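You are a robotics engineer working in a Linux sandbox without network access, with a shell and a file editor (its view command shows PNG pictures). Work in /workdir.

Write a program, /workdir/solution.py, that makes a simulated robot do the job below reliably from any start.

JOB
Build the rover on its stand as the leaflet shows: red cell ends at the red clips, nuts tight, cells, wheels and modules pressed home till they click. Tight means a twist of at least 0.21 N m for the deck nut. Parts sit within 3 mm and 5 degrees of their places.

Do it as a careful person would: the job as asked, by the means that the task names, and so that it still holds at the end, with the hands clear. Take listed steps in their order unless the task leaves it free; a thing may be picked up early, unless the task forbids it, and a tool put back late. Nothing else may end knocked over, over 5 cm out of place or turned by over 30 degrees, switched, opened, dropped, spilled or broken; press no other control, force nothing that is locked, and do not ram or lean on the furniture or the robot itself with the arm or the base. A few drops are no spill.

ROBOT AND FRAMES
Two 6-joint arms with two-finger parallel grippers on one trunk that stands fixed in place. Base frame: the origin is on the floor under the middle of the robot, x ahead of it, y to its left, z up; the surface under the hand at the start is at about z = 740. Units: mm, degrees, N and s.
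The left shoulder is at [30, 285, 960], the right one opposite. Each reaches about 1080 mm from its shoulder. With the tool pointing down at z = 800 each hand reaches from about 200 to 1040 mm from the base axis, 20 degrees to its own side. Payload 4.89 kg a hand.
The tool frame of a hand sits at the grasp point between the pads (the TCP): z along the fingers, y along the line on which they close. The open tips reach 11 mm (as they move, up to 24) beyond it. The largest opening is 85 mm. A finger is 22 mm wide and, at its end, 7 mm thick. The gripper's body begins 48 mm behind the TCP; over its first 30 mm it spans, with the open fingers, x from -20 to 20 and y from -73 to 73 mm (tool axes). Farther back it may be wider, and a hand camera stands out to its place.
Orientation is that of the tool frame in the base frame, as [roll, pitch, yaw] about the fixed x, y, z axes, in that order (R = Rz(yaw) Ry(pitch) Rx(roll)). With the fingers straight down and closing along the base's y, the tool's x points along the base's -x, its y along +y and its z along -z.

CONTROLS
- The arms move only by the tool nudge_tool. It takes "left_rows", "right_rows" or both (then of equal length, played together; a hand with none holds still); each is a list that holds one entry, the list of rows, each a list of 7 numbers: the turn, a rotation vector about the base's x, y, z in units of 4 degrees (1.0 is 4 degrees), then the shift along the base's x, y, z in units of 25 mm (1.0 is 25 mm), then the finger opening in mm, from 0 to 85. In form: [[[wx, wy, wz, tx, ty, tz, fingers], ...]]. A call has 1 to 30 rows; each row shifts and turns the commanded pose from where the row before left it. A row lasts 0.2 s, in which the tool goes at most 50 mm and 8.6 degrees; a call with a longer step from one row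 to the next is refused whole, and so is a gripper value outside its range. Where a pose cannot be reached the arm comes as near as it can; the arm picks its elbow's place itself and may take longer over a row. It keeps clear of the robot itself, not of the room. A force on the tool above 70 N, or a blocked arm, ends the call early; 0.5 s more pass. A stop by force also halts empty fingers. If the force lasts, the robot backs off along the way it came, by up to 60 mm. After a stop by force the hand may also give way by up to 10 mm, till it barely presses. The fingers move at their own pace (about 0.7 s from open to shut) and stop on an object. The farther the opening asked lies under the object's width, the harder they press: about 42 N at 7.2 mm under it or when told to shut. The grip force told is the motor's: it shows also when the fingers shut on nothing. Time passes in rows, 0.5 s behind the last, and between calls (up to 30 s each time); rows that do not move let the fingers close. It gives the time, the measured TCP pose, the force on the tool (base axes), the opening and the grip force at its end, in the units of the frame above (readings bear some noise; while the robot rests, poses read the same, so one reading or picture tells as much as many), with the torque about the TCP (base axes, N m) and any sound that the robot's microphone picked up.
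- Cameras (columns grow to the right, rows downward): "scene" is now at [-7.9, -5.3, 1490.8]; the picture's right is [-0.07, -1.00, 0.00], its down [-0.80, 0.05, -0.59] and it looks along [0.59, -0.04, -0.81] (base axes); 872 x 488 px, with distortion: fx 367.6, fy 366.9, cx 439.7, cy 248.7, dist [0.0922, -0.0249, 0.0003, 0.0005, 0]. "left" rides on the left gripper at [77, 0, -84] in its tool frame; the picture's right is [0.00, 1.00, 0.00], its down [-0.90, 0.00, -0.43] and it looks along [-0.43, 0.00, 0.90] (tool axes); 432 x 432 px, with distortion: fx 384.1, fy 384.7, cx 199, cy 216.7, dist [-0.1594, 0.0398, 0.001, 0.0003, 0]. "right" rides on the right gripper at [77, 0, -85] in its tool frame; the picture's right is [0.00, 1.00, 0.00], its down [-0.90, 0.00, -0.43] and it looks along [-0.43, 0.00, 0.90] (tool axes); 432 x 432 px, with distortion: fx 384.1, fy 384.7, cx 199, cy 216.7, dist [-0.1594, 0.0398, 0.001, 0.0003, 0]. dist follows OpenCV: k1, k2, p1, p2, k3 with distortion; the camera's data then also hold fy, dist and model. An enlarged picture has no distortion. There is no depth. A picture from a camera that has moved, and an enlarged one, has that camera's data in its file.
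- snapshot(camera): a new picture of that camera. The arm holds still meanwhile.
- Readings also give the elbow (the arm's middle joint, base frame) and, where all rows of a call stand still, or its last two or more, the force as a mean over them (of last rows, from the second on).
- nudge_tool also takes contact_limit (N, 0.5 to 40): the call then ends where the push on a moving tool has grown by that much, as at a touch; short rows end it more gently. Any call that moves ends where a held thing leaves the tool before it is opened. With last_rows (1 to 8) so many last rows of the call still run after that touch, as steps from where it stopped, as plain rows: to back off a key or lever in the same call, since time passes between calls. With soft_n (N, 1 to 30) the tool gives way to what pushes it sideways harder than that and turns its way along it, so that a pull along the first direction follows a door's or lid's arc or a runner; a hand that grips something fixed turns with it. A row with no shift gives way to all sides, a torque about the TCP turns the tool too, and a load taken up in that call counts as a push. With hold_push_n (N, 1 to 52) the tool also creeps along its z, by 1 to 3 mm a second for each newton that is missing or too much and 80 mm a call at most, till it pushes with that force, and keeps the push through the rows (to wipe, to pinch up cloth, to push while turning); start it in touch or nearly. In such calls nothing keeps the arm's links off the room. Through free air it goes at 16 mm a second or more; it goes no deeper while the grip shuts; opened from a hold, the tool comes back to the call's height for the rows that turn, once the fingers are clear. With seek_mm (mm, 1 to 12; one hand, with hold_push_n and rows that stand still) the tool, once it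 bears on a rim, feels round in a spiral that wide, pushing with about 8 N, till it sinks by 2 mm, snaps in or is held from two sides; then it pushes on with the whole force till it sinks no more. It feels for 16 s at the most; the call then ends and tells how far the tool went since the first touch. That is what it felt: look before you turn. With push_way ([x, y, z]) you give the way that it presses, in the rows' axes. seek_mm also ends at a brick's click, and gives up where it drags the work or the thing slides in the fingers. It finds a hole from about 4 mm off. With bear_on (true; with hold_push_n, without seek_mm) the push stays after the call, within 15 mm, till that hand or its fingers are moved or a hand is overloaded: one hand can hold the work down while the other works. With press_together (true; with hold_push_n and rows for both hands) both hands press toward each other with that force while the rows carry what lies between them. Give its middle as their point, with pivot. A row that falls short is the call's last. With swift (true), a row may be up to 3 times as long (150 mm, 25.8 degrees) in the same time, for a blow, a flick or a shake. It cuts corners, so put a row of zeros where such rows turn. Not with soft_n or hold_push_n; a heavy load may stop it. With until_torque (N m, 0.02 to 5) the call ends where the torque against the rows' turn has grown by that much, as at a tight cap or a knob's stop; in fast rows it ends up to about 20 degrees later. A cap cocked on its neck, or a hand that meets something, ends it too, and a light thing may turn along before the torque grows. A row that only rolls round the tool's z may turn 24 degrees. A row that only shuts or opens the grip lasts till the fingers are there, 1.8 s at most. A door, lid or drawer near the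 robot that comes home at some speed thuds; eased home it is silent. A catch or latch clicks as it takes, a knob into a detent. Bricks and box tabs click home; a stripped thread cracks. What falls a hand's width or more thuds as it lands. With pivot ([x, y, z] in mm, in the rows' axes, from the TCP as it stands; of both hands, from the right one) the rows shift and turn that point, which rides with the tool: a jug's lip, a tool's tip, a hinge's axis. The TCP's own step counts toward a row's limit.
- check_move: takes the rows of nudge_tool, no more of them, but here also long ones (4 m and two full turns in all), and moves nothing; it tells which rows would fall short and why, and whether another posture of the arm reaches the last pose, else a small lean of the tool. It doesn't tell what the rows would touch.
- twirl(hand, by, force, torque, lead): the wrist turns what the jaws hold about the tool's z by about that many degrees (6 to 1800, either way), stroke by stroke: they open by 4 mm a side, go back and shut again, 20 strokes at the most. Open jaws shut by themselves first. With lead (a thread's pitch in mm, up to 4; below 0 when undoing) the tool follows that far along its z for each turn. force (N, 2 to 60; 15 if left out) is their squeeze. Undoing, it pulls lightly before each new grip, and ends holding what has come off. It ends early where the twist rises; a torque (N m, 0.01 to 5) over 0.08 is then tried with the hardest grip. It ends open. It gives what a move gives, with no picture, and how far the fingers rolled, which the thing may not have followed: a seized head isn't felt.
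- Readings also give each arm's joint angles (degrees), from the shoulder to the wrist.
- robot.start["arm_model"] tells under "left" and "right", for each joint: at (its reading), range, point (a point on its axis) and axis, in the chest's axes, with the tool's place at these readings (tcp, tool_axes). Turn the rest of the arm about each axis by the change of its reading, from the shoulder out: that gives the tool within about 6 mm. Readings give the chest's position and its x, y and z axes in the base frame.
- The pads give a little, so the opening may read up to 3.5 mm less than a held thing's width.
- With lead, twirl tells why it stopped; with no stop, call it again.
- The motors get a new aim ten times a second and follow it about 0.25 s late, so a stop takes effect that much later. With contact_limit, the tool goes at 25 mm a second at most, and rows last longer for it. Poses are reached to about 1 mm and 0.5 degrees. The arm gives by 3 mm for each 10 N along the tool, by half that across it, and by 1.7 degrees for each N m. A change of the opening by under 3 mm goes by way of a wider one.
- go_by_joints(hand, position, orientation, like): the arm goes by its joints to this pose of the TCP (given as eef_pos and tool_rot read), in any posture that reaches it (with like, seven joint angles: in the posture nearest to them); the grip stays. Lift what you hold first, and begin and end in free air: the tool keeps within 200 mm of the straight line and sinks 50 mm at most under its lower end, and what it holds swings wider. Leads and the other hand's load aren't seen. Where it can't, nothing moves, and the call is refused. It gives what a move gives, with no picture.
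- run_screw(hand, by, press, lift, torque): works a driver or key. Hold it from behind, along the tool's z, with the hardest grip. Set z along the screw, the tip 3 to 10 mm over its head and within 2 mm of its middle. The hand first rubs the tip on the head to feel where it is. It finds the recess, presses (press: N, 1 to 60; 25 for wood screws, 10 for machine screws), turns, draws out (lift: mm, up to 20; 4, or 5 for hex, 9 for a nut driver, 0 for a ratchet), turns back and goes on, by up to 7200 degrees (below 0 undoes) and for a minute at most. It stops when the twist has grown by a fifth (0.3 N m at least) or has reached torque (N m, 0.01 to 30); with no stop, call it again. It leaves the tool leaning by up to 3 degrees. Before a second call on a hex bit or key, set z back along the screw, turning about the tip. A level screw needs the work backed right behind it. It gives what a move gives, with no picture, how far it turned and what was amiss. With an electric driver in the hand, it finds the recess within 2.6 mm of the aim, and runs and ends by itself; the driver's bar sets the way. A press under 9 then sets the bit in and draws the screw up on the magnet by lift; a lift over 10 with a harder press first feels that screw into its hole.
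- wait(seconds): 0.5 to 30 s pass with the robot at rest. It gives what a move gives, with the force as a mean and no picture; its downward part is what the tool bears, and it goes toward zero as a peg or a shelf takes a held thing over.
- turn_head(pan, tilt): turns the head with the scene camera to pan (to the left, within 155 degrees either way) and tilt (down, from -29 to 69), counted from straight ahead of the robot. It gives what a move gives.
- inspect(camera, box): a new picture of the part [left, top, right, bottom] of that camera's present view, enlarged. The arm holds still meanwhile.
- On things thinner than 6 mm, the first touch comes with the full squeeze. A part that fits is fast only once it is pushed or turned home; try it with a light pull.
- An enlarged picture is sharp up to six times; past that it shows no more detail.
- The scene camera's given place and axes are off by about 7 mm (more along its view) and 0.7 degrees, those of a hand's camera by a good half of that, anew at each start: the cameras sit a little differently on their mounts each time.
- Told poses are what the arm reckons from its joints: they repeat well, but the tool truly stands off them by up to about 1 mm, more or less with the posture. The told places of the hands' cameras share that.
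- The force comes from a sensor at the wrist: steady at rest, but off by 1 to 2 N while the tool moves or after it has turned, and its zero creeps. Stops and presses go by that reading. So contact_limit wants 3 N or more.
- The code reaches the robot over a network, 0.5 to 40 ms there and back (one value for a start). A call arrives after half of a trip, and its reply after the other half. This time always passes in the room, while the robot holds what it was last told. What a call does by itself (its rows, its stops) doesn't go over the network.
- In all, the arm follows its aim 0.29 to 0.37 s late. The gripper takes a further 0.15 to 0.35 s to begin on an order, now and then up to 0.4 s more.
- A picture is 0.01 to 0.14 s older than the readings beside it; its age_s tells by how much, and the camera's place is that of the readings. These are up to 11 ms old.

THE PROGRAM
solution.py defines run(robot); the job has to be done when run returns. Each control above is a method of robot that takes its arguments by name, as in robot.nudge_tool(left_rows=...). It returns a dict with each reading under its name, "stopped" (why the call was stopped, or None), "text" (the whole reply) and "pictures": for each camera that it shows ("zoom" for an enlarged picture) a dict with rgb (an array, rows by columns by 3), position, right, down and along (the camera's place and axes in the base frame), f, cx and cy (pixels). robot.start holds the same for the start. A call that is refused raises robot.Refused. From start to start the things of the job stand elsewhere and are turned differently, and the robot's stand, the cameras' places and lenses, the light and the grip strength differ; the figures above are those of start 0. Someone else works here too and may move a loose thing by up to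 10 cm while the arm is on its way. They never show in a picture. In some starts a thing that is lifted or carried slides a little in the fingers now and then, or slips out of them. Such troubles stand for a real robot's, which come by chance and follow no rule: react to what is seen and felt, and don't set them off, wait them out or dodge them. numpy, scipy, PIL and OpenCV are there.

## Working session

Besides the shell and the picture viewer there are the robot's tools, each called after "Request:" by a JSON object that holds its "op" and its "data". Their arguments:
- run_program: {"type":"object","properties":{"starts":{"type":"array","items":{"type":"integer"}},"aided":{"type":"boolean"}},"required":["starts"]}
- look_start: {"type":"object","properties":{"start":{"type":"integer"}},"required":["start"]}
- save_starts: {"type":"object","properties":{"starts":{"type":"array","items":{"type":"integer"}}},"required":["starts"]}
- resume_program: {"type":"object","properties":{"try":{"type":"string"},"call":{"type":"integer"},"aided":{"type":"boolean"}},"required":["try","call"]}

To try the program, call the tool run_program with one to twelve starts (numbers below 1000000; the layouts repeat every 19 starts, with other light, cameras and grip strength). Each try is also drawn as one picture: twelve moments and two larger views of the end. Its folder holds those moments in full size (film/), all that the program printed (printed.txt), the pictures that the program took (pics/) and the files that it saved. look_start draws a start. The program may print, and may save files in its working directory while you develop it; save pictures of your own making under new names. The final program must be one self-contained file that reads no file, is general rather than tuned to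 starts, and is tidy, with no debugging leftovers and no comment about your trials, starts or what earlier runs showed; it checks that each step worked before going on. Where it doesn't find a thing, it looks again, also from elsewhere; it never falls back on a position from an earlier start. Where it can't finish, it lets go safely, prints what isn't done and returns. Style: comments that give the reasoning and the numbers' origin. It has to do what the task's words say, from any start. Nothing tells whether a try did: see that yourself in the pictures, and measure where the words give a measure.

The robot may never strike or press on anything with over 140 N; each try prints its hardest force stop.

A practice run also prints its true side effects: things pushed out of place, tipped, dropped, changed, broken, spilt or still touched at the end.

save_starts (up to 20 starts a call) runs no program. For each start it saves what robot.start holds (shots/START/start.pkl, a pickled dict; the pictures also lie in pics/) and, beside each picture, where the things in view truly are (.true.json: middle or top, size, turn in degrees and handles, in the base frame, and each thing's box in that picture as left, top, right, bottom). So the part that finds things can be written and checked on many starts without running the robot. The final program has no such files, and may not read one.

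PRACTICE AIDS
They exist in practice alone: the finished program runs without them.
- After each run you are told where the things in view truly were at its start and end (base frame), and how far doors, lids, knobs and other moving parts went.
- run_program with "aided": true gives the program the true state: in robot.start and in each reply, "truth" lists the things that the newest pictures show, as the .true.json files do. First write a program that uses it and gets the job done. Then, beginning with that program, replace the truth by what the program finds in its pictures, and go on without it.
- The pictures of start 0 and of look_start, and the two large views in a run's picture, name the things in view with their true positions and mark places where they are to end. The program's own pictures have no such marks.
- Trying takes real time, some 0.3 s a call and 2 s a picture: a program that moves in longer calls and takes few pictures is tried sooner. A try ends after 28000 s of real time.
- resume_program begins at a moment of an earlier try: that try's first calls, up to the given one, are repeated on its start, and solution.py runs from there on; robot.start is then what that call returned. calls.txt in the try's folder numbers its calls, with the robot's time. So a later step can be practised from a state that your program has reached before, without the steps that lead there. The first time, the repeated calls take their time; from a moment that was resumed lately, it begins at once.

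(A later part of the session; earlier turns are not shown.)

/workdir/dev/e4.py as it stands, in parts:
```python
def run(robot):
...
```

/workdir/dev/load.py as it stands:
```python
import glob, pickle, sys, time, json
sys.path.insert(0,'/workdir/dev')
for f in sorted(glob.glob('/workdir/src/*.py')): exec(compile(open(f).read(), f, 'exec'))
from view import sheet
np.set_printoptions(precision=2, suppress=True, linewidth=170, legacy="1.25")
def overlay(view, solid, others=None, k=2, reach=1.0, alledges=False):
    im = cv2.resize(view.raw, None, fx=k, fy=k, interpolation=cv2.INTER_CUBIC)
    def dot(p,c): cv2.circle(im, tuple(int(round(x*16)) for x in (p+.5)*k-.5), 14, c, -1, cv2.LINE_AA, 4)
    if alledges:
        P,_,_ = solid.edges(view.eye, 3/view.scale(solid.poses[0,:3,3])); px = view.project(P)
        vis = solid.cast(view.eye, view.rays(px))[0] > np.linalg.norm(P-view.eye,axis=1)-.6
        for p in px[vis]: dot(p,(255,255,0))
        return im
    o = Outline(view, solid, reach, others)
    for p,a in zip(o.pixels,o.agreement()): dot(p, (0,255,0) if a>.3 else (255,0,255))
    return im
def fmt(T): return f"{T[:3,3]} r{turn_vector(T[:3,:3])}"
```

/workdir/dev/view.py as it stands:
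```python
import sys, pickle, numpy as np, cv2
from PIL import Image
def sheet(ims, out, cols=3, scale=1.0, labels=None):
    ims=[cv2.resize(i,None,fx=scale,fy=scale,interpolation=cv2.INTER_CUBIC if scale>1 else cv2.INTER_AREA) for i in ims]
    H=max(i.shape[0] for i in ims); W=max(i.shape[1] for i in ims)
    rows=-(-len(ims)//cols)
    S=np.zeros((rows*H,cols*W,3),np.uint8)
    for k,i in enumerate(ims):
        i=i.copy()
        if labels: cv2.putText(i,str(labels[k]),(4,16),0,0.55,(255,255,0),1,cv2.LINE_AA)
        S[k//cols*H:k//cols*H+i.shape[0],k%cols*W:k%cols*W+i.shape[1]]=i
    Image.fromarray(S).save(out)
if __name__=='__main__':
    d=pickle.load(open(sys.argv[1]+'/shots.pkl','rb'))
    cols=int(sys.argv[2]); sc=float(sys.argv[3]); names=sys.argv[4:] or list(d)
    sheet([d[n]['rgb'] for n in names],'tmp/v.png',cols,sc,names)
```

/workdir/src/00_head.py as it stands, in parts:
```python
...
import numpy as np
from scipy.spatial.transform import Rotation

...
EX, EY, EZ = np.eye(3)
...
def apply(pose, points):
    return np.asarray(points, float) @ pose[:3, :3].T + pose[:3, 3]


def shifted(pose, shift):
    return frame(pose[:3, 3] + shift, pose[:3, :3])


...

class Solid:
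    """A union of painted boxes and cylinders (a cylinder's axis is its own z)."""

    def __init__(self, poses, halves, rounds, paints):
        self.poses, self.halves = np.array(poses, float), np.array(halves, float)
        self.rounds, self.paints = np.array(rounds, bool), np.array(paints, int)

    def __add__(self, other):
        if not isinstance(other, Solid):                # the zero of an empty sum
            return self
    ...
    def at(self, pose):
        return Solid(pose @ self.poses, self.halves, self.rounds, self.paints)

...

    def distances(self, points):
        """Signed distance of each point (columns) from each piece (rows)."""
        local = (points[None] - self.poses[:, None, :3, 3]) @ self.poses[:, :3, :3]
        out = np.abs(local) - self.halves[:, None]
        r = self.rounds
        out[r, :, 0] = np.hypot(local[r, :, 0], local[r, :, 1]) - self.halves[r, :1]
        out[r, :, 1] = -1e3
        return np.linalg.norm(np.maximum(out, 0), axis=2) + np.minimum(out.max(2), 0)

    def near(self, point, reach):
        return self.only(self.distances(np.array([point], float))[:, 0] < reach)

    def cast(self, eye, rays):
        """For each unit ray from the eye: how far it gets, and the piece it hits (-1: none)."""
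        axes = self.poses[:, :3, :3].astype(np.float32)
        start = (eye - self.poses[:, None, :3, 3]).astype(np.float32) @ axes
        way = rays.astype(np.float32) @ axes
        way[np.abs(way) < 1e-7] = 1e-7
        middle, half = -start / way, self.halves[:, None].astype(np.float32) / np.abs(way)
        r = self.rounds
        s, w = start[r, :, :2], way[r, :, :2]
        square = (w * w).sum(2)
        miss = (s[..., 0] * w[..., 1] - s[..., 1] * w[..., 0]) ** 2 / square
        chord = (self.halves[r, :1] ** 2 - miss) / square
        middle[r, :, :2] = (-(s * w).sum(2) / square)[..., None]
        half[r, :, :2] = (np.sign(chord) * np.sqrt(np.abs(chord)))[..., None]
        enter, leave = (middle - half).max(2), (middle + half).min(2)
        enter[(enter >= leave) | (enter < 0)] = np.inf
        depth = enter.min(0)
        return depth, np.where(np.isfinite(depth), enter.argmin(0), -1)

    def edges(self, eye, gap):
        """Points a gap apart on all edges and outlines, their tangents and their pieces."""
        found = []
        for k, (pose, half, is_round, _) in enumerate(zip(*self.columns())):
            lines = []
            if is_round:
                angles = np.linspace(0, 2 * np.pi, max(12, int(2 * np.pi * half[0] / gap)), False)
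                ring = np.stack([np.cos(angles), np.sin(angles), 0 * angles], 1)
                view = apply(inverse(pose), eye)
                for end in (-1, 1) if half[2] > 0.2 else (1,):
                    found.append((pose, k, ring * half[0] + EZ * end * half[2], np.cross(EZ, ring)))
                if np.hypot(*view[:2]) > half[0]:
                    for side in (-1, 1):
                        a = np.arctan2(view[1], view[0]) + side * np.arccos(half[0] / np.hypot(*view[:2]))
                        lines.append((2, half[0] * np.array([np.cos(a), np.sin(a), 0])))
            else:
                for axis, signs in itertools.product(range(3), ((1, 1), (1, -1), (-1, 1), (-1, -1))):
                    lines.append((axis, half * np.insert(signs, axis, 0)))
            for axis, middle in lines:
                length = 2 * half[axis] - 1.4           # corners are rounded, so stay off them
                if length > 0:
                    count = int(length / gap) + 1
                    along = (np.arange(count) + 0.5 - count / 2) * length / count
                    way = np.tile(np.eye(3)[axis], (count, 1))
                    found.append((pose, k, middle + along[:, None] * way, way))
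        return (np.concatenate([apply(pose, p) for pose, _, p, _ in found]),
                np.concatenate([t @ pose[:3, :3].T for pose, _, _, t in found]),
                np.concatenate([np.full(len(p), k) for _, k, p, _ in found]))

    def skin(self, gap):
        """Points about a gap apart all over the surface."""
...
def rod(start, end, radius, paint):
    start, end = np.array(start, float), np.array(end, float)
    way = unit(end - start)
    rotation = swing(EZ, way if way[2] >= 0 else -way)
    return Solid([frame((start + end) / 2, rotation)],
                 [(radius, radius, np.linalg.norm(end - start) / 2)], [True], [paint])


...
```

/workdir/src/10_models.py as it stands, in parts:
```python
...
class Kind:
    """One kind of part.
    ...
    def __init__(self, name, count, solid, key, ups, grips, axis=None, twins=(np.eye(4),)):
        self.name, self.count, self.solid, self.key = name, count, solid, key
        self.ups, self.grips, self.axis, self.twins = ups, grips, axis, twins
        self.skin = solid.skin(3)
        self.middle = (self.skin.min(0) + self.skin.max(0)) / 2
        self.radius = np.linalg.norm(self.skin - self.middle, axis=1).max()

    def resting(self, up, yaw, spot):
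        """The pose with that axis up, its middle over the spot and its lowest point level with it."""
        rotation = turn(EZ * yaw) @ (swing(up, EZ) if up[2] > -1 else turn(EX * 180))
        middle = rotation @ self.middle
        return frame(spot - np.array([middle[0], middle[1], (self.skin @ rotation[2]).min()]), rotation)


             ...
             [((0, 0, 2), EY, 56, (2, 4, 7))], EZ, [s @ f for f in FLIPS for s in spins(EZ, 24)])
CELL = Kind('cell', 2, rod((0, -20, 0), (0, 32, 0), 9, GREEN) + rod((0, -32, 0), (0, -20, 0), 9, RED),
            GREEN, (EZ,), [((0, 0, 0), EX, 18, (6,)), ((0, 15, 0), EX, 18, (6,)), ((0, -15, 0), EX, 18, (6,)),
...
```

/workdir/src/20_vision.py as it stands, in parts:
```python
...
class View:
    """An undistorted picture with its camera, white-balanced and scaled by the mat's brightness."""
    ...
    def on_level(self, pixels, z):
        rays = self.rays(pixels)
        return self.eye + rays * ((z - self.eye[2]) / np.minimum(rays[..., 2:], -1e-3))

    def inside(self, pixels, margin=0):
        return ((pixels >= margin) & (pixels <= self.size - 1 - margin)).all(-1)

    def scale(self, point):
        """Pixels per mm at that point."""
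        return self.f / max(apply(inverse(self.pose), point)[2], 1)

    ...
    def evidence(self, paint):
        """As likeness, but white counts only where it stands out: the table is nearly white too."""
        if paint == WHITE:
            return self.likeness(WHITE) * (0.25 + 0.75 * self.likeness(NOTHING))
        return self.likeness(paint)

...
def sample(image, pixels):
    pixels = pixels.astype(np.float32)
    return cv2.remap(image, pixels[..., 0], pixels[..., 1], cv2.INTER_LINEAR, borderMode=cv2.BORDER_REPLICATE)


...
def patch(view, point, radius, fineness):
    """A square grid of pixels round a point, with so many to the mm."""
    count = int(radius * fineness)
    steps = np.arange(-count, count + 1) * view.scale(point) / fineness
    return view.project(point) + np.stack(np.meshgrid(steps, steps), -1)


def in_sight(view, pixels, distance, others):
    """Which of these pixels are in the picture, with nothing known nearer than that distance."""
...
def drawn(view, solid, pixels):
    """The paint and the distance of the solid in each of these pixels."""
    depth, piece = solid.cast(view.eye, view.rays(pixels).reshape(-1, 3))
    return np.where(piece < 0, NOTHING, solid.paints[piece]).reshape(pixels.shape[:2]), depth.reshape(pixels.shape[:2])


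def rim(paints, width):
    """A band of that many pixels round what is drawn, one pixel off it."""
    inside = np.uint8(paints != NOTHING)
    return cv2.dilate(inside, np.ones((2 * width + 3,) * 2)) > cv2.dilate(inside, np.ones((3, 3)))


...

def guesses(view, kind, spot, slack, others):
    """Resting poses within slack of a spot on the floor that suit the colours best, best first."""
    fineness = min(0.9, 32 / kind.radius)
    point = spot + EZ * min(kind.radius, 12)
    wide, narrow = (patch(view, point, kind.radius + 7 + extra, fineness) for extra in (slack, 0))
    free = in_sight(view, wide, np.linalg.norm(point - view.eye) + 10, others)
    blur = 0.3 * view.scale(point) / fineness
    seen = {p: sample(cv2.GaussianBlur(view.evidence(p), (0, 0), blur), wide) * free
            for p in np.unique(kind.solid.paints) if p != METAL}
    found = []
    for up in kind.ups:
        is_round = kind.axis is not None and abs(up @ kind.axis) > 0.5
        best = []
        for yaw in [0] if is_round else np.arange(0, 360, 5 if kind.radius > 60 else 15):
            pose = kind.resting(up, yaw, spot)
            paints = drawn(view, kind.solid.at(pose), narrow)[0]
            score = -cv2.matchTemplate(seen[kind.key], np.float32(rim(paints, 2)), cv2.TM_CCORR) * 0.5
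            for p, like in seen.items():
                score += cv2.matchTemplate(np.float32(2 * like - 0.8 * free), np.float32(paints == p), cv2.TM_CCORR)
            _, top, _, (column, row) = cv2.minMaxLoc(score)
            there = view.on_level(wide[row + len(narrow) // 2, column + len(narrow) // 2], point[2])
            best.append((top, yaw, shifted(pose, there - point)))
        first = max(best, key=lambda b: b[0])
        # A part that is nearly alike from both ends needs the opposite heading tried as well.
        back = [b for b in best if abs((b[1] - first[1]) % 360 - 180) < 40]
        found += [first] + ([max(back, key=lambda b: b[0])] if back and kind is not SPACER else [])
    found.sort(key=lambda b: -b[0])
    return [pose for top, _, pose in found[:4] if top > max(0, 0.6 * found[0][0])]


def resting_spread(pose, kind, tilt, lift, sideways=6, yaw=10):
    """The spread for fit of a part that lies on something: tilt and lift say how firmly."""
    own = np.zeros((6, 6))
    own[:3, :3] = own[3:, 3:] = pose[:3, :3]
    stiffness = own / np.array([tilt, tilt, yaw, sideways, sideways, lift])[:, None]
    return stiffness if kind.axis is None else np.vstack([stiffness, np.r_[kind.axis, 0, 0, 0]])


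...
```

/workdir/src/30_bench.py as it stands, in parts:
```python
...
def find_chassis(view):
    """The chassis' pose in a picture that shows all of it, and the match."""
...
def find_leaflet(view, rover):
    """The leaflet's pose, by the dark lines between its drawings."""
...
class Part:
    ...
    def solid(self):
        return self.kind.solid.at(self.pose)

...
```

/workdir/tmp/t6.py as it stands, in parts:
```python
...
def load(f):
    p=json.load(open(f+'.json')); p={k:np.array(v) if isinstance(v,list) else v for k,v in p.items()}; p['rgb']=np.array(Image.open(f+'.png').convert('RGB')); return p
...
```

View /workdir/tmp/v.png

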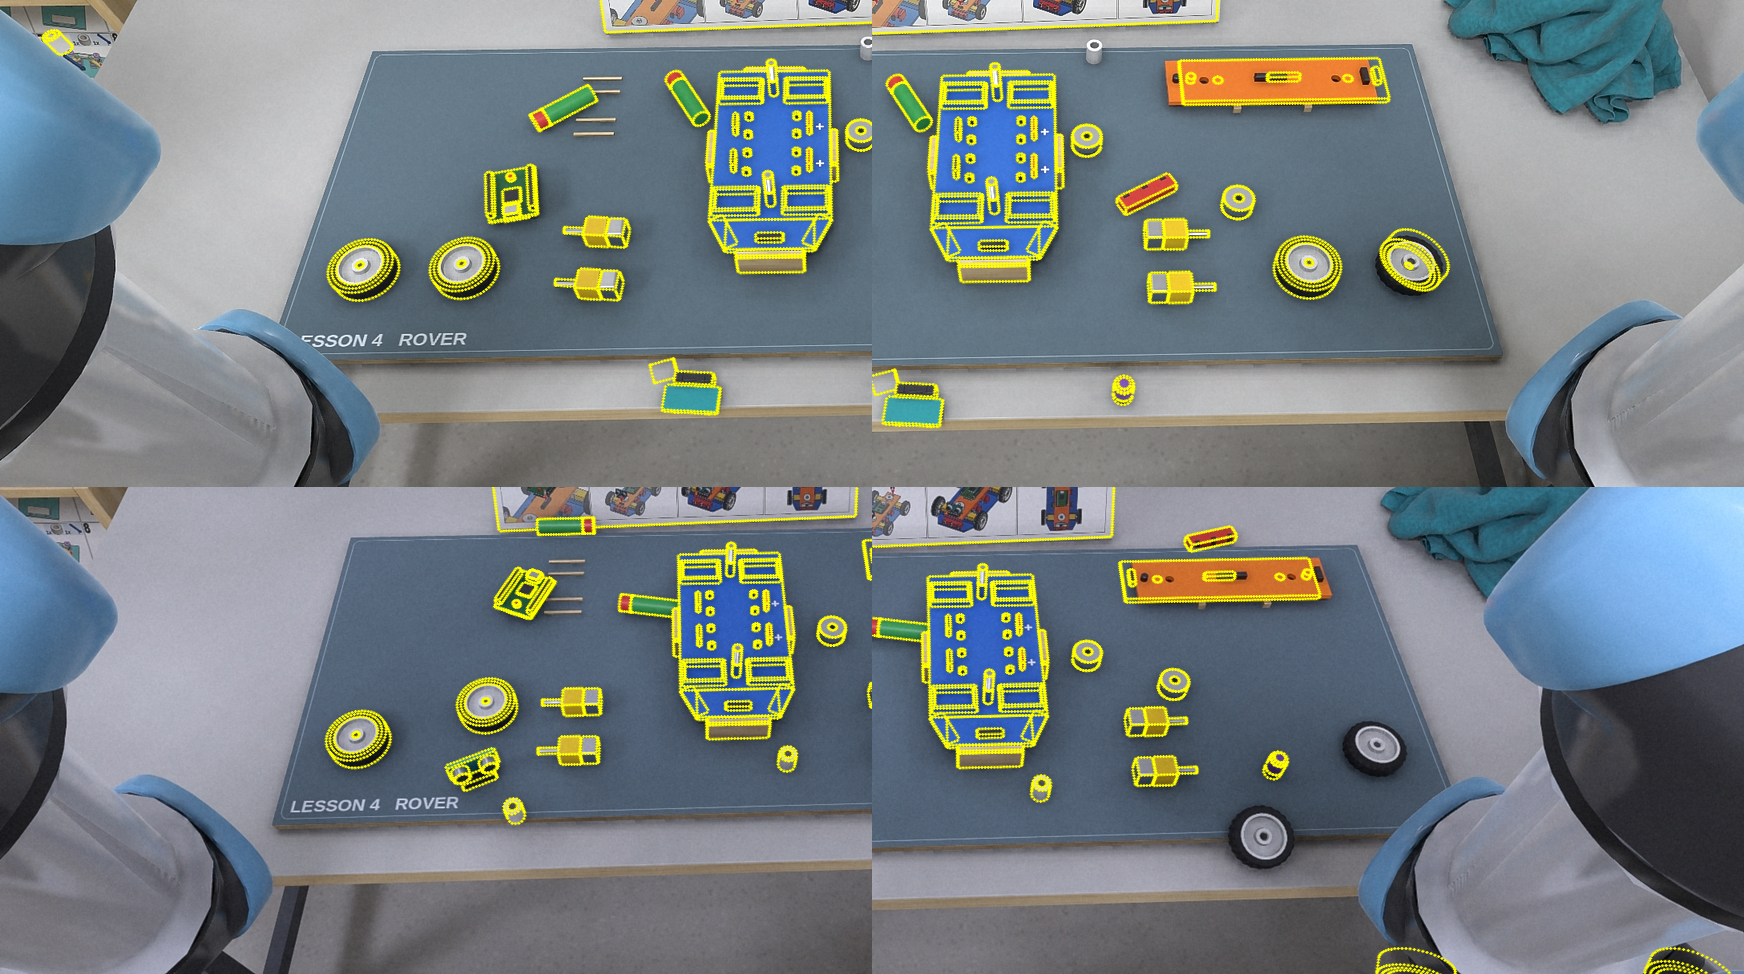

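```bash
cd /workdir && python3 -m cProfile -s tottime dev/t_survey.py 17 2>&1 | tail -n +14 | head -30; nproc; uptime
```

```text
   spacer 7.9 [(0.12, -397.0, -391.0, -3.0), (0.11, -4.0, 289.0, -1.0)] rej [(0.11, -131.0, -660.0), (0.11, 173.0, -58.0)]
         4373914 function calls (4358102 primitive calls) in 98.936 seconds

   Ordered by: internal time

   ncalls  tottime  percall  cumtime  percall filename:lineno(function)
     9968   38.141    0.004   38.141    0.004 {matchTemplate}
    51037   18.909    0.000   18.909    0.000 {method 'reduce' of 'numpy.ufunc' objects}
     5179   13.170    0.003   30.886    0.006 00_head.py:118(cast)
    47076    8.941    0.000    8.953    0.000 00_head.py:51(apply)
     3699    4.207    0.001    6.115    0.002 20_vision.py:36(project)
        1    2.117    2.117   17.615   17.615 30_bench.py:49(best)
       74    1.030    0.014   59.519    0.804 20_vision.py:229(guesses)
      674    0.942    0.001    3.042    0.005 00_head.py:137(edges)
     3707    0.816    0.000    0.816    0.000 {remap}
     8220    0.703    0.000    1.613    0.000 20_vision.py:40(rays)
     1580    0.684    0.000    1.917    0.001 20_vision.py:48(inside)
       19    0.552    0.029    0.552    0.029 {method 'encode' of 'ImagingEncoder' objects}
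     5179    0.397    0.000    0.397    0.000 {method 'argmin' of 'numpy.ndarray' objects}
   130719    0.386    0.000    0.587    0.000 numeric.py:1420(normalize_axis_tuple)
    32496    0.333    0.000    0.841    0.000 _function_base_impl.py:5473(insert)
     6539    0.298    0.000    0.298    0.000 {Rodrigues}
    16630    0.296    0.000    0.785    0.000 _linalg.py:2623(norm)
    49110    0.282    0.000    0.282    0.000 {method 'astype' of 'numpy.ndarray' objects}
     9889    0.269    0.000    0.849    0.000 numeric.py:1556(cross)
    62163    0.249    0.000    0.922    0.000 numeric.py:1482(moveaxis)
    11796    0.232    0.000    0.882    0.000 00_head.py:19(unit)
      624    0.215    0.000    0.871    0.001 20_vision.py:134(search)
      221    0.205    0.001    0.205    0.001 {GaussianBlur}
    50915    0.192    0.000    0.260    0.000 _twodim_base_impl.py:176(eye)
2
 21:59:01 up  1:59,  0 users,  load average: 0.96, 0.60, 0.27
```

```bash
cd /workdir && python3 - <<'EOF'
import re
p='/workdir/src/00_head.py'
s=open(p).read()
a=s.index("    def distances(self, points):"); b=s.index("    def near(self")
s=s[:a]+'''    def local(self, vectors):
        """These vectors in each piece's own axes: an array of pieces x 3 x vectors."""
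        axes = self.poses[:, :3, :3].transpose(0, 2, 1).reshape(-1, 3)
        return (np.float32(axes) @ np.float32(vectors).T).reshape(len(self), 3, -1)

    def centres(self, origin):
        """Where each piece lies as seen from the origin, in its own axes."""
        return np.float32(self.poses[:, :3, :3].transpose(0, 2, 1) @ (self.poses[:, :3, 3] - origin)[..., None])

    def distances(self, points):
        """Signed distance of each point (columns) from each piece (rows)."""
        local, r = self.local(points) - self.centres(0), self.rounds
        local[r, 0] = np.sqrt(local[r, 0] ** 2 + local[r, 1] ** 2)
        out = np.abs(local) - np.float32(self.halves)[..., None]
        out[r, 1] = -1e3
        return np.sqrt((np.maximum(out, 0) ** 2).sum(1)) + np.minimum(out.max(1), 0)

'''+s[b:]
a=s.index("    def cast(self, eye, rays):"); b=s.index("    def edges(self")
s=s[:a]+'''    def cast(self, eye, rays):
        """For each unit ray from the eye: how far it gets, and the piece it hits (-1: none)."""
        centre, way, r = self.centres(eye), self.local(rays), self.rounds
        way[np.abs(way) < 1e-7] = 1e-7
        halves = np.float32(self.halves)[..., None]
        middle, half = centre / way, halves / np.abs(way)       # where it is between each pair of faces
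        (cx, cy), (wx, wy) = centre[r, :2].transpose(1, 0, 2), way[r, :2].transpose(1, 0, 2)
        square = wx * wx + wy * wy
        chord = (halves[r, 0] ** 2 - (cx * wy - cy * wx) ** 2 / square) / square
        middle[r, 0] = middle[r, 1] = (cx * wx + cy * wy) / square
        half[r, 0] = half[r, 1] = np.sign(chord) * np.sqrt(np.abs(chord))
        enter, leave = (middle - half).max(1), (middle + half).min(1)
        enter[(enter >= leave) | (enter < 0)] = np.inf
        depth = enter.min(0)
        return depth, np.where(np.isfinite(depth), (enter == depth).argmax(0), -1)

'''+s[b:]
s=s.replace("""                for axis, signs in itertools.product(range(3), ((1, 1), (1, -1), (-1, 1), (-1, -1))):
                    lines.append((axis, half * np.insert(signs, axis, 0)))
""","""                lines = [(axis, half * signs) for axis, signs in BOX_EDGES]
""").replace("""class Solid:
""","""BOX_EDGES = [(axis, np.insert(signs, axis, 0)) for axis in range(3) for signs in itertools.product((-1, 1), (-1, 1))]


class Solid:
""").replace("ring * half[0] + EZ * end * half[2], np.cross(EZ, ring))","ring * half[0] + EZ * end * half[2], ring[:, [1, 0, 2]] * (-1, 1, 0))")
s=s.replace("""    return np.asarray(points, float) @ pose[:3, :3].T + pose[:3, 3]""","""    points = np.asarray(points, float)
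    return (pose[:3, :3] @ points.reshape(-1, 3).T + pose[:3, 3:]).T.reshape(points.shape)""")
s=s.replace("from scipy.spatial","from scipy import fft\nfrom scipy.spatial")
open(p,'w').write(s)

p='/workdir/src/20_vision.py'
s=open(p).read()
a=s.index("def guesses("); b=s.index("def resting_spread")
s=s[:a]+'''def guesses(view, kind, spot, slack, others):
    """Resting poses within slack of a spot on the floor that suit the colours best, best first."""
    fineness = min(0.9, 28 / kind.radius)
    point = spot + EZ * min(kind.radius, 12)
    wide, narrow = (patch(view, point, kind.radius + 7 + extra, fineness) for extra in (slack, 0))
    free = in_sight(view, wide, np.linalg.norm(point - view.eye) + 10, others)
    blur = 0.3 * view.scale(point) / fineness
    size, places = (fft.next_fast_len(len(wide), True),) * 2, len(wide) - len(narrow) + 1
    seen = {p: sample(cv2.GaussianBlur(view.evidence(p), (0, 0), blur), wide) * free
            for p in np.unique(kind.solid.paints) if p != METAL}
    # A paint counts for a pose where it is seen and against it where not; so does spill over the rim.
    spectra = fft.rfft2(np.float32([2 * like - 0.8 * free for like in seen.values()] + [-0.5 * seen[kind.key]]), size)
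    found = []
    for up in kind.ups:
        is_round = kind.axis is not None and abs(up @ kind.axis) > 0.5
        best = []
        for yaw in [0] if is_round else np.arange(0, 360, 6 if kind.radius > 60 else 15):
            pose = kind.resting(up, yaw, spot)
            paints = drawn(view, kind.solid.at(pose), narrow)[0]
            stencils = fft.rfft2(np.float32([paints == p for p in seen] + [rim(paints, 2)]), size)
            score = fft.irfft2((spectra * stencils.conj()).sum(0), size)[:places, :places]
            row, column = np.array(np.unravel_index(score.argmax(), score.shape)) + len(narrow) // 2
            best.append((score.max(), yaw, shifted(pose, view.on_level(wide[row, column], point[2]) - point)))
        first = max(best, key=lambda b: b[0])
        # A part that is nearly alike from both ends needs the opposite heading tried as well.
        back = [b for b in best if abs((b[1] - first[1]) % 360 - 180) < 40 and kind.ends_differ]
        found += [first] + ([max(back, key=lambda b: b[0])] if back else [])
    found.sort(key=lambda b: -b[0])
    return [pose for top, _, pose in found[:4] if top > max(0, 0.6 * found[0][0])]


'''+s[b:]
s=s.replace("""        return ((pixels >= margin) & (pixels <= self.size - 1 - margin)).all(-1)""","""        within = (pixels >= margin) & (pixels <= self.size - 1 - margin)
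        return within[..., 0] & within[..., 1]""")
open(p,'w').write(s)
p='/workdir/src/10_models.py'
s=open(p).read()
s=s.replace("""        self.skin = solid.skin(3)
""","""        self.ends_differ = len(twins) < 48
        self.skin = solid.skin(3)
""")
s=s.replace("CELL = Kind('cell', 2, rod((0, -20, 0), (0, 32, 0), 9, GREEN) + rod((0, -32, 0), (0, -20, 0), 9, RED)","CELL = Kind('cell', 2, rod((0, -20, 0), (0, 32.2, 0), 9, GREEN) + rod((0, -32.2, 0), (0, -20, 0), 9, RED)")
open(p,'w').write(s)
EOF
python3 - <<'EOF'
exec(open('/workdir/dev/load.py').read())
print(cv2.getNumThreads())
import os
print({k:v for k,v in os.environ.items() if 'THREAD' in k})
d=pickle.load(open(f'runs/007_start17/shots.pkl','rb'))
M=View(d['M'])
import cProfile
cProfile.run('T,sc=find_chassis(M); L=find_leaflet(M,T)',sort='tottime')
EOF
```

```text
2
{}
         573015 function calls (572703 primitive calls) in 9.647 seconds

   Ordered by: internal time

   ncalls  tottime  percall  cumtime  percall filename:lineno(function)
    17853    3.240    0.000    3.266    0.000 00_head.py:52(apply)
        1    1.512    1.512    6.948    6.948 30_bench.py:49(best)
      251    1.429    0.006    2.682    0.011 20_vision.py:36(project)
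      312    0.738    0.002    0.982    0.003 00_head.py:131(cast)
      365    0.444    0.001    0.444    0.001 {remap}
       42    0.359    0.009    0.889    0.021 00_head.py:147(edges)
      123    0.266    0.002    0.266    0.002 20_vision.py:48(inside)
    16968    0.184    0.000    0.258    0.000 _shape_base_impl.py:1211(tile)
     2776    0.180    0.000    0.180    0.000 {method 'reduce' of 'numpy.ufunc' objects}
     1474    0.166    0.000    0.166    0.000 {method 'astype' of 'numpy.ndarray' objects}
      497    0.148    0.000    0.204    0.000 20_vision.py:40(rays)
      312    0.097    0.000    0.100    0.000 00_head.py:111(local)
    17994    0.053    0.000    0.073    0.000 _twodim_base_impl.py:176(eye)
      220    0.041    0.000    0.073    0.000 20_vision.py:66(likeness)
    60266    0.041    0.000    0.041    0.000 {method 'reshape' of 'numpy.ndarray' objects}
      183    0.040    0.000    0.040    0.000 {built-in method scipy.fft._pocketfft.pypocketfft.r2c}
       42    0.034    0.001    0.131    0.003 20_vision.py:135(search)
      563    0.034    0.000    0.034    0.000 {method 'argmax' of 'numpy.ndarray' objects}
        3    0.027    0.009    0.965    0.322 20_vision.py:230(guesses)
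       15    0.025    0.002    0.025    0.002 {GaussianBlur}
       42    0.025    0.001    1.353    0.032 20_vision.py:108(__init__)
    17304    0.023    0.000    0.042    0.000 numeric.py:324(full)
      428    0.021    0.000    0.021    0.000 {Rodrigues}
    17246    0.020    0.000    0.020    0.000 {built-in method numpy.arange}
      756    0.019    0.000    0.024    0.000 numeric.py:1219(roll)
       13    0.019    0.001    0.026    0.002 00_head.py:71(ramp)
    11592    0.019    0.000    0.019    0.000 {method 'repeat' of 'numpy.ndarray' objects}
      992    0.017    0.000    0.052    0.000 _linalg.py:2623(norm)
    18225    0.016    0.000    0.016    0.000 {built-in method numpy.zeros}
    19149    0.016    0.000    0.016    0.000 {built-in method numpy.array}
      719    0.016    0.000    0.057    0.000 00_head.py:20(unit)
    38385    0.014    0.000    0.014    0.000 {built-in method numpy.asarray}
      396    0.013    0.000    0.038    0.000 numeric.py:1556(cross)
      180    0.013    0.000    0.082    0.000 10_models.py:70(resting)
      186    0.013    0.000    0.916    0.005 20_vision.py:202(drawn)
      180    0.012    0.000    0.012    0.000 {built-in method scipy.fft._pocketfft.pypocketfft.c2r}
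     3174    0.012    0.000    0.018    0.000 numeric.py:1420(normalize_axis_tuple)
       43    0.011    0.000    0.084    0.002 20_vision.py:60(evidence)
      373    0.010    0.000    0.010    0.000 {dilate}
    18074    0.010    0.000    0.010    0.000 {built-in method numpy.empty}
45963/45651    0.010    0.000    0.010    0.000 {built-in method builtins.len}
    39312    0.010    0.000    0.010    0.000 _shape_base_impl.py:1284(<genexpr>)
      550    0.009    0.000    0.017    0.000 00_head.py:48(inverse)
    16968    0.009    0.000    0.014    0.000 {built-in method builtins.all}
       98    0.008    0.000    0.009    0.000 _methods.py:98(_clip)
      168    0.008    0.000    0.028    0.000 20_vision.py:139(<genexpr>)
    34776    0.007    0.000    0.007    0.000 _shape_base_impl.py:1294(<genexpr>)
    40782    0.007    0.000    0.007    0.000 {built-in method _operator.index}
      312    0.007    0.000    0.008    0.000 00_head.py:116(centres)
     1188    0.006    0.000    0.023    0.000 numeric.py:1482(moveaxis)
      363    0.006    0.000    0.013    0.000 helper.py:46(_init_nd_shape_and_axes)
    18113    0.006    0.000    0.006    0.000 {method 'append' of 'list' objects}
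       42    0.006    0.000    0.007    0.000 _function_base_impl.py:994(gradient)
      539    0.005    0.000    0.005    0.000 numeric.py:247(ones_like)
      186    0.005    0.000    0.018    0.000 20_vision.py:208(rim)
      252    0.005    0.000    0.005    0.000 20_vision.py:118(<genexpr>)
      265    0.005    0.000    0.005    0.000 shape_base.py:380(stack)
      947    0.005    0.000    0.014    0.000 00_head.py:42(frame)
      363    0.004    0.000    0.006    0.000 helper.py:145(_fix_shape)
       36    0.004    0.000    0.005    0.000 _linalg.py:2442(lstsq)
      983    0.004    0.000    0.004    0.000 {method 'conj' of 'numpy.ndarray' objects}
    10835    0.004    0.000    0.006    0.000 {built-in method builtins.isinstance}
        3    0.004    0.001    0.004    0.001 {resize}
       36    0.004    0.000    0.010    0.000 00_head.py:29(turn_vector)
      363    0.003    0.000    0.005    0.000 helper.py:113(_asfarray)
     1049    0.003    0.000    0.003    0.000 {built-in method builtins.getattr}
      228    0.003    0.000    0.006    0.000 00_head.py:105(at)
      168    0.003    0.000    0.004    0.000 function_base.py:26(linspace)
       77    0.003    0.000    0.044    0.001 _methods.py:117(_mean)
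      180    0.003    0.000    0.020    0.000 00_head.py:33(angle_between)
      363    0.003    0.000    0.090    0.000 _basic_backend.py:52(_execute_nD)
     2477    0.003    0.000    0.003    0.000 {method 'transpose' of 'numpy.ndarray' objects}
      185    0.003    0.000    0.017    0.000 20_vision.py:44(on_level)
        1    0.003    0.003    0.032    0.032 20_vision.py:276(blobs)
      180    0.003    0.000    0.025    0.000 basic.py:186(c2rn)
    18217    0.003    0.000    0.003    0.000 multiarray.py:1106(copyto)
      210    0.003    0.000    0.003    0.000 20_vision.py:127(<genexpr>)
    16968    0.003    0.000    0.003    0.000 _shape_base_impl.py:1207(_tile_dispatcher)
        6    0.002    0.000    0.308    0.051 20_vision.py:214(colour_match)
       36    0.002    0.000    0.010    0.000 20_vision.py:156(equations)
        1    0.002    0.002    0.002    0.002 {medianBlur}
      183    0.002    0.000    0.061    0.000 basic.py:157(r2cn)
      374    0.002    0.000    0.003    0.000 numeric.py:171(ones)
      365    0.002    0.000    0.609    0.002 20_vision.py:96(sample)
      804    0.002    0.000    0.061    0.000 {method 'min' of 'numpy.ndarray' objects}
      428    0.002    0.000    0.024    0.000 00_head.py:24(turn)
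     6348    0.002    0.000    0.003    0.000 numeric.py:1469(<genexpr>)
      521    0.002    0.000    0.047    0.000 {method 'max' of 'numpy.ndarray' objects}
       84    0.002    0.000    0.030    0.000 {built-in method builtins.sum}
        6    0.002    0.000    1.388    0.231 20_vision.py:170(fit)
       36    0.002    0.000    0.004    0.000 numeric.py:2373(isclose)
      363    0.002    0.000    0.093    0.000 _backend.py:18(__ua_function__)
      180    0.002    0.000    0.051    0.000 00_head.py:37(swing)
     4704    0.002    0.000    0.002    0.000 {built-in method numpy.lib.array_utils.normalize_axis_index}
      726    0.002    0.000    0.005    0.000 helper.py:21(_iterable_of_int)
        1    0.002    0.002    0.002    0.002 {morphologyEx}
       12    0.001    0.000    0.004    0.000 20_vision.py:185(patch)
     1188    0.001    0.000    0.001    0.000 {built-in method builtins.sorted}
      752    0.001    0.000    0.002    0.000 {built-in method builtins.any}
       77    0.001    0.000    0.001    0.000 _methods.py:75(_count_reduce_items)
      168    0.001    0.000    0.001    0.000 20_vision.py:152(<genexpr>)
     2112    0.001    0.000    0.001    0.000 {built-in method builtins.issubclass}
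       36    0.001    0.000    0.001    0.000 _index_tricks_impl.py:344(__getitem__)
      189    0.001    0.000    0.001    0.000 {method 'dot' of 'numpy.ndarray' objects}
      726    0.001    0.000    0.001    0.000 {built-in method _abc._abc_instancecheck}
      521    0.001    0.000    0.045    0.000 _methods.py:41(_amax)
      804    0.001    0.000    0.059    0.000 _methods.py:45(_amin)
      384    0.001    0.000    0.008    0.000 {method 'sum' of 'numpy.ndarray' objects}
     1929    0.001    0.000    0.001    0.000 {built-in method numpy.asanyarray}
      775    0.001    0.000    0.001    0.000 20_vision.py:32(eye)
       36    0.001    0.000    0.001    0.000 _linalg.py:2380(det)
      363    0.001    0.000    0.002    0.000 _type_check_impl.py:312(isrealobj)
      670    0.001    0.000    0.001    0.000 {built-in method builtins.hasattr}
       36    0.001    0.000    0.001    0.000 shape_base.py:295(hstack)
      363    0.001    0.000    0.001    0.000 {method 'newbyteorder' of 'numpy.dtype' objects}
      180    0.001    0.000    0.004    0.000 00_head.py:57(shifted)
       51    0.001    0.000    0.002    0.000 _arraysetops_impl.py:348(_unique1d)
      726    0.001    0.000    0.002    0.000 <frozen abc>:117(__instancecheck__)
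      228    0.001    0.000    0.002    0.000 00_head.py:88(__init__)
      756    0.001    0.000    0.001    0.000 {built-in method fromkeys}
       51    0.001    0.000    0.001    0.000 {built-in method numpy._core._multiarray_umath._unique_hash}
      363    0.001    0.000    0.001    0.000 _type_check_impl.py:270(iscomplexobj)
      288    0.001    0.000    0.001    0.000 fromnumeric.py:3523(ndim)
      183    0.001    0.000    0.064    0.000 _basic_backend.py:136(rfftn)
       71    0.001    0.000    0.044    0.001 {method 'mean' of 'numpy.ndarray' objects}
     1188    0.001    0.000    0.001    0.000 {method 'insert' of 'list' objects}
      144    0.001    0.000    0.002    0.000 fromnumeric.py:89(_wrapreduction_any_all)
       26    0.000    0.000    0.001    0.000 _stride_tricks_impl.py:340(_broadcast_to)
      363    0.000    0.000    0.000    0.000 _array_api.py:131(array_namespace)
        1    0.000    0.000    6.953    6.953 30_bench.py:41(find_leaflet)
     1089    0.000    0.000    0.000    0.000 helper.py:83(<genexpr>)
       36    0.000    0.000    0.004    0.000 00_head.py:61(twisted)
       26    0.000    0.000    0.000    0.000 {method 'copy' of 'numpy.ndarray' objects}
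       84    0.000    0.000    0.000    0.000 getlimits.py:698(__init__)
       55    0.000    0.000    0.007    0.000 fromnumeric.py:2241(clip)
       36    0.000    0.000    0.013    0.000 00_head.py:66(twist_between)
      399    0.000    0.000    0.000    0.000 {built-in method builtins.max}
      301    0.000    0.000    0.001    0.000 shape_base.py:208(_arrays_for_stack_dispatcher)
       72    0.000    0.000    0.001    0.000 _linalg.py:207(_commonType)
      108    0.000    0.000    0.000    0.000 20_vision.py:180(<genexpr>)
      265    0.000    0.000    0.001    0.000 shape_base.py:370(_stack_dispatcher)
     1038    0.000    0.000    0.000    0.000 multiarray.py:188(concatenate)
       51    0.000    0.000    0.000    0.000 {method 'sort' of 'numpy.ndarray' objects}
        1    0.000    0.000    2.694    2.694 30_bench.py:22(find_chassis)
      183    0.000    0.000    0.065    0.000 _basic_backend.py:142(rfft2)
      900    0.000    0.000    0.000    0.000 {method 'items' of 'dict' objects}
       13    0.000    0.000    0.002    0.000 _function_base_impl.py:5134(meshgrid)
       51    0.000    0.000    0.003    0.000 _arraysetops_impl.py:145(unique)
      180    0.000    0.000    0.026    0.000 _basic_backend.py:147(irfftn)
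      384    0.000    0.000    0.007    0.000 _methods.py:49(_sum)
      626    0.000    0.000    0.000    0.000 multiarray.py:391(where)
       42    0.000    0.000    0.001    0.000 numerictypes.py:475(issubdtype)
     1337    0.000    0.000    0.000    0.000 multiarray.py:115(empty_like)
       72    0.000    0.000    0.001    0.000 {method 'all' of 'numpy.generic' objects}
      396    0.000    0.000    0.000    0.000 {built-in method numpy.promote_types}
     1188    0.000    0.000    0.000    0.000 numeric.py:1478(_moveaxis_dispatcher)
     1089    0.000    0.000    0.000    0.000 helper.py:106(<genexpr>)
      363    0.000    0.000    0.000    0.000 helper.py:183(_normalization)
      363    0.000    0.000    0.003    0.000 helper.py:194(_workers)
      180    0.000    0.000    0.026    0.000 _basic_backend.py:153(irfft2)
       51    0.000    0.000    0.000    0.000 {method 'flatten' of 'numpy.ndarray' objects}
      189    0.000    0.000    0.000    0.000 {method 'ravel' of 'numpy.ndarray' objects}
       59    0.000    0.000    0.003    0.000 20_vision.py:52(scale)
       92    0.000    0.000    0.007    0.000 fromnumeric.py:51(_wrapfunc)
       98    0.000    0.000    0.009    0.000 {method 'clip' of 'numpy.ndarray' objects}
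      312    0.000    0.000    0.000    0.000 00_head.py:99(__len__)
      992    0.000    0.000    0.000    0.000 _linalg.py:2619(_norm_dispatcher)
      726    0.000    0.000    0.000    0.000 _type_check_impl.py:171(_is_type_dispatcher)
      369    0.000    0.000    0.000    0.000 _linalg.py:187(isComplexType)
       72    0.000    0.000    0.000    0.000 _ufunc_config.py:448(__enter__)
      108    0.000    0.000    0.001    0.000 fromnumeric.py:2589(all)
      219    0.000    0.000    0.000    0.000 {method 'wrap' of 'numpy._core._multiarray_umath._array_converter' objects}
      258    0.000    0.000    0.000    0.000 {built-in method builtins.abs}
       84    0.000    0.000    0.000    0.000 numerictypes.py:293(issubclass_)
      756    0.000    0.000    0.000    0.000 numeric.py:1215(_roll_dispatcher)
        6    0.000    0.000    1.697    0.283 20_vision.py:269(settle)
      168    0.000    0.000    0.000    0.000 {method 'result_type' of 'numpy._core._multiarray_umath._array_converter' objects}
       36    0.000    0.000    0.001    0.000 fromnumeric.py:2477(any)
       72    0.000    0.000    0.000    0.000 {method 'set' of '_contextvars.ContextVar' objects}
        6    0.000    0.000    0.000    0.000 20_vision.py:165(agreement)
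       36    0.000    0.000    0.000    0.000 shape_base.py:21(atleast_1d)
      539    0.000    0.000    0.000    0.000 numeric.py:241(_ones_like_dispatcher)
        1    0.000    0.000    9.647    9.647 {built-in method builtins.exec}
       72    0.000    0.000    0.000    0.000 {built-in method numpy._core._multiarray_umath._make_extobj}
        6    0.000    0.000    0.000    0.000 fromnumeric.py:3735(mean)
       13    0.000    0.000    0.001    0.000 _stride_tricks_impl.py:481(broadcast_arrays)
       51    0.000    0.000    0.000    0.000 core.py:6879(is_masked)
      180    0.000    0.000    0.000    0.000 numeric.py:2465(<genexpr>)
      396    0.000    0.000    0.000    0.000 numeric.py:1552(_cross_dispatcher)
      168    0.000    0.000    0.000    0.000 {method 'as_arrays' of 'numpy._core._multiarray_umath._array_converter' objects}
       51    0.000    0.000    0.000    0.000 core.py:1411(getmask)
       72    0.000    0.000    0.000    0.000 {method 'reset' of '_contextvars.ContextVar' objects}
      180    0.000    0.000    0.000    0.000 {method 'get' of 'dict' objects}
      144    0.000    0.000    0.000    0.000 _linalg.py:201(_realType)
       78    0.000    0.000    0.000    0.000 _stride_tricks_impl.py:345(<genexpr>)
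      168    0.000    0.000    0.000    0.000 numeric.py:1964(isscalar)
       42    0.000    0.000    0.000    0.000 getlimits.py:709(min)
      288    0.000    0.000    0.000    0.000 fromnumeric.py:3519(_ndim_dispatcher)
       43    0.000    0.000    0.000    0.000 {method 'any' of 'numpy.ndarray' objects}
       72    0.000    0.000    0.000    0.000 _linalg.py:182(_makearray)
       84    0.000    0.000    0.000    0.000 _function_base_impl.py:989(_gradient_dispatcher)
        2    0.000    0.000    0.001    0.000 20_vision.py:56(fineness)
       13    0.000    0.000    0.000    0.000 _stride_tricks_impl.py:413(_broadcast_shape)
       72    0.000    0.000    0.000    0.000 _ufunc_config.py:464(__exit__)
       36    0.000    0.000    0.000    0.000 {method 'squeeze' of 'numpy.ndarray' objects}
       42    0.000    0.000    0.000    0.000 00_head.py:92(__add__)
       72    0.000    0.000    0.000    0.000 _methods.py:66(_all)
       72    0.000    0.000    0.000    0.000 {method '__array_wrap__' of 'numpy.ndarray' objects}
       36    0.000    0.000    0.000    0.000 shape_base.py:216(_vhstack_dispatcher)
      180    0.000    0.000    0.000    0.000 multiarray.py:769(dot)
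        6    0.000    0.000    0.000    0.000 _twodim_base_impl.py:258(diag)
        1    0.000    0.000    0.000    0.000 {method 'argsort' of 'numpy.ndarray' objects}
       36    0.000    0.000    0.000    0.000 _linalg.py:256(_assert_stacked_square)
       36    0.000    0.000    0.000    0.000 fromnumeric.py:629(transpose)
       43    0.000    0.000    0.000    0.000 _methods.py:57(_any)
       84    0.000    0.000    0.000    0.000 20_vision.py:115(<genexpr>)
       42    0.000    0.000    0.000    0.000 getlimits.py:722(max)
      180    0.000    0.000    0.000    0.000 multiarray.py:1061(unravel_index)
       51    0.000    0.000    0.000    0.000 _arraysetops_impl.py:131(_unpack_tuple)
       10    0.000    0.000    0.001    0.000 20_vision.py:192(in_sight)
      168    0.000    0.000    0.000    0.000 function_base.py:21(_linspace_dispatcher)
       12    0.000    0.000    0.308    0.026 20_vision.py:272(<genexpr>)
       55    0.000    0.000    0.000    0.000 fromnumeric.py:2236(_clip_dispatcher)
       72    0.000    0.000    0.000    0.000 _ufunc_config.py:438(__init__)
       36    0.000    0.000    0.000    0.000 _linalg.py:244(_assert_2d)
        1    0.000    0.000    0.000    0.000 {method 'disable' of '_lsprof.Profiler' objects}
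       36    0.000    0.000    0.000    0.000 getlimits.py:494(__new__)
      108    0.000    0.000    0.000    0.000 fromnumeric.py:2584(_all_dispatcher)
       39    0.000    0.000    0.000    0.000 _function_base_impl.py:5280(<genexpr>)
        1    0.000    0.000    9.647    9.647 <string>:1(<module>)
      180    0.000    0.000    0.000    0.000 20_vision.py:253(<lambda>)
        1    0.000    0.000    0.000    0.000 _version.py:54(__init__)
       26    0.000    0.000    0.000    0.000 _function_base_impl.py:358(iterable)
        9    0.000    0.000    0.002    0.000 20_vision.py:234(<genexpr>)
       13    0.000    0.000    0.000    0.000 {built-in method builtins.min}
       26    0.000    0.000    0.000    0.000 _stride_tricks_impl.py:24(_maybe_view_as_subclass)
       42    0.000    0.000    0.000    0.000 00_head.py:102(columns)
       26    0.000    0.000    0.000    0.000 {method '__exit__' of 'numpy.nditer' objects}
       72    0.000    0.000    0.000    0.000 multiarray.py:698(result_type)
       36    0.000    0.000    0.000    0.000 fromnumeric.py:2472(_any_dispatcher)
       36    0.000    0.000    0.000    0.000 numeric.py:2369(_isclose_dispatcher)
        3    0.000    0.000    0.000    0.000 {method 'sort' of 'list' objects}
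        1    0.000    0.000    0.000    0.000 fromnumeric.py:1129(argsort)
       26    0.000    0.000    0.000    0.000 {built-in method builtins.iter}
       51    0.000    0.000    0.000    0.000 _arraysetops_impl.py:139(_unique_dispatcher)
       36    0.000    0.000    0.000    0.000 _linalg.py:2438(_lstsq_dispatcher)
       36    0.000    0.000    0.000    0.000 _linalg.py:553(_unary_dispatcher)
       36    0.000    0.000    0.000    0.000 fromnumeric.py:625(_transpose_dispatcher)
        1    0.000    0.000    0.000    0.000 _helpers.py:310(is_numpy_namespace)
        1    0.000    0.000    0.000    0.000 _helpers.py:305(_compat_module_name)
        1    0.000    0.000    0.000    0.000 __init__.py:164(match)
        1    0.000    0.000    0.000    0.000 {method 'match' of 're.Pattern' objects}
       36    0.000    0.000    0.000    0.000 shape_base.py:17(_atleast_1d_dispatcher)
        2    0.000    0.000    0.000    0.000 __init__.py:330(_compile)
       39    0.000    0.000    0.000    0.000 20_vision.py:256(<lambda>)
        1    0.000    0.000    0.000    0.000 __init__.py:174(search)
       13    0.000    0.000    0.000    0.000 _function_base_impl.py:5129(_meshgrid_dispatcher)
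       13    0.000    0.000    0.000    0.000 _stride_tricks_impl.py:477(_broadcast_arrays_dispatcher)
        3    0.000    0.000    0.000    0.000 {method 'values' of 'dict' objects}
        1    0.000    0.000    0.000    0.000 {method 'endswith' of 'str' objects}
        1    0.000    0.000    0.000    0.000 {method 'split' of 'str' objects}
        1    0.000    0.000    0.000    0.000 {method 'search' of 're.Pattern' objects}
        7    0.000    0.000    0.000    0.000 30_bench.py:29(<lambda>)
        6    0.000    0.000    0.000    0.000 20_vision.py:257(<lambda>)
        1    0.000    0.000    0.000    0.000 {method 'group' of 're.Match' objects}
        1    0.000    0.000    0.000    0.000 {method 'removesuffix' of 'str' objects}
        6    0.000    0.000    0.000    0.000 _twodim_base_impl.py:254(_diag_dispatcher)
        6    0.000    0.000    0.000    0.000 fromnumeric.py:3730(_mean_dispatcher)
        1    0.000    0.000    0.000    0.000 fromnumeric.py:1125(_argsort_dispatcher)
        1    0.000    0.000    0.000    0.000 {method 'end' of 're.Match' objects}
```

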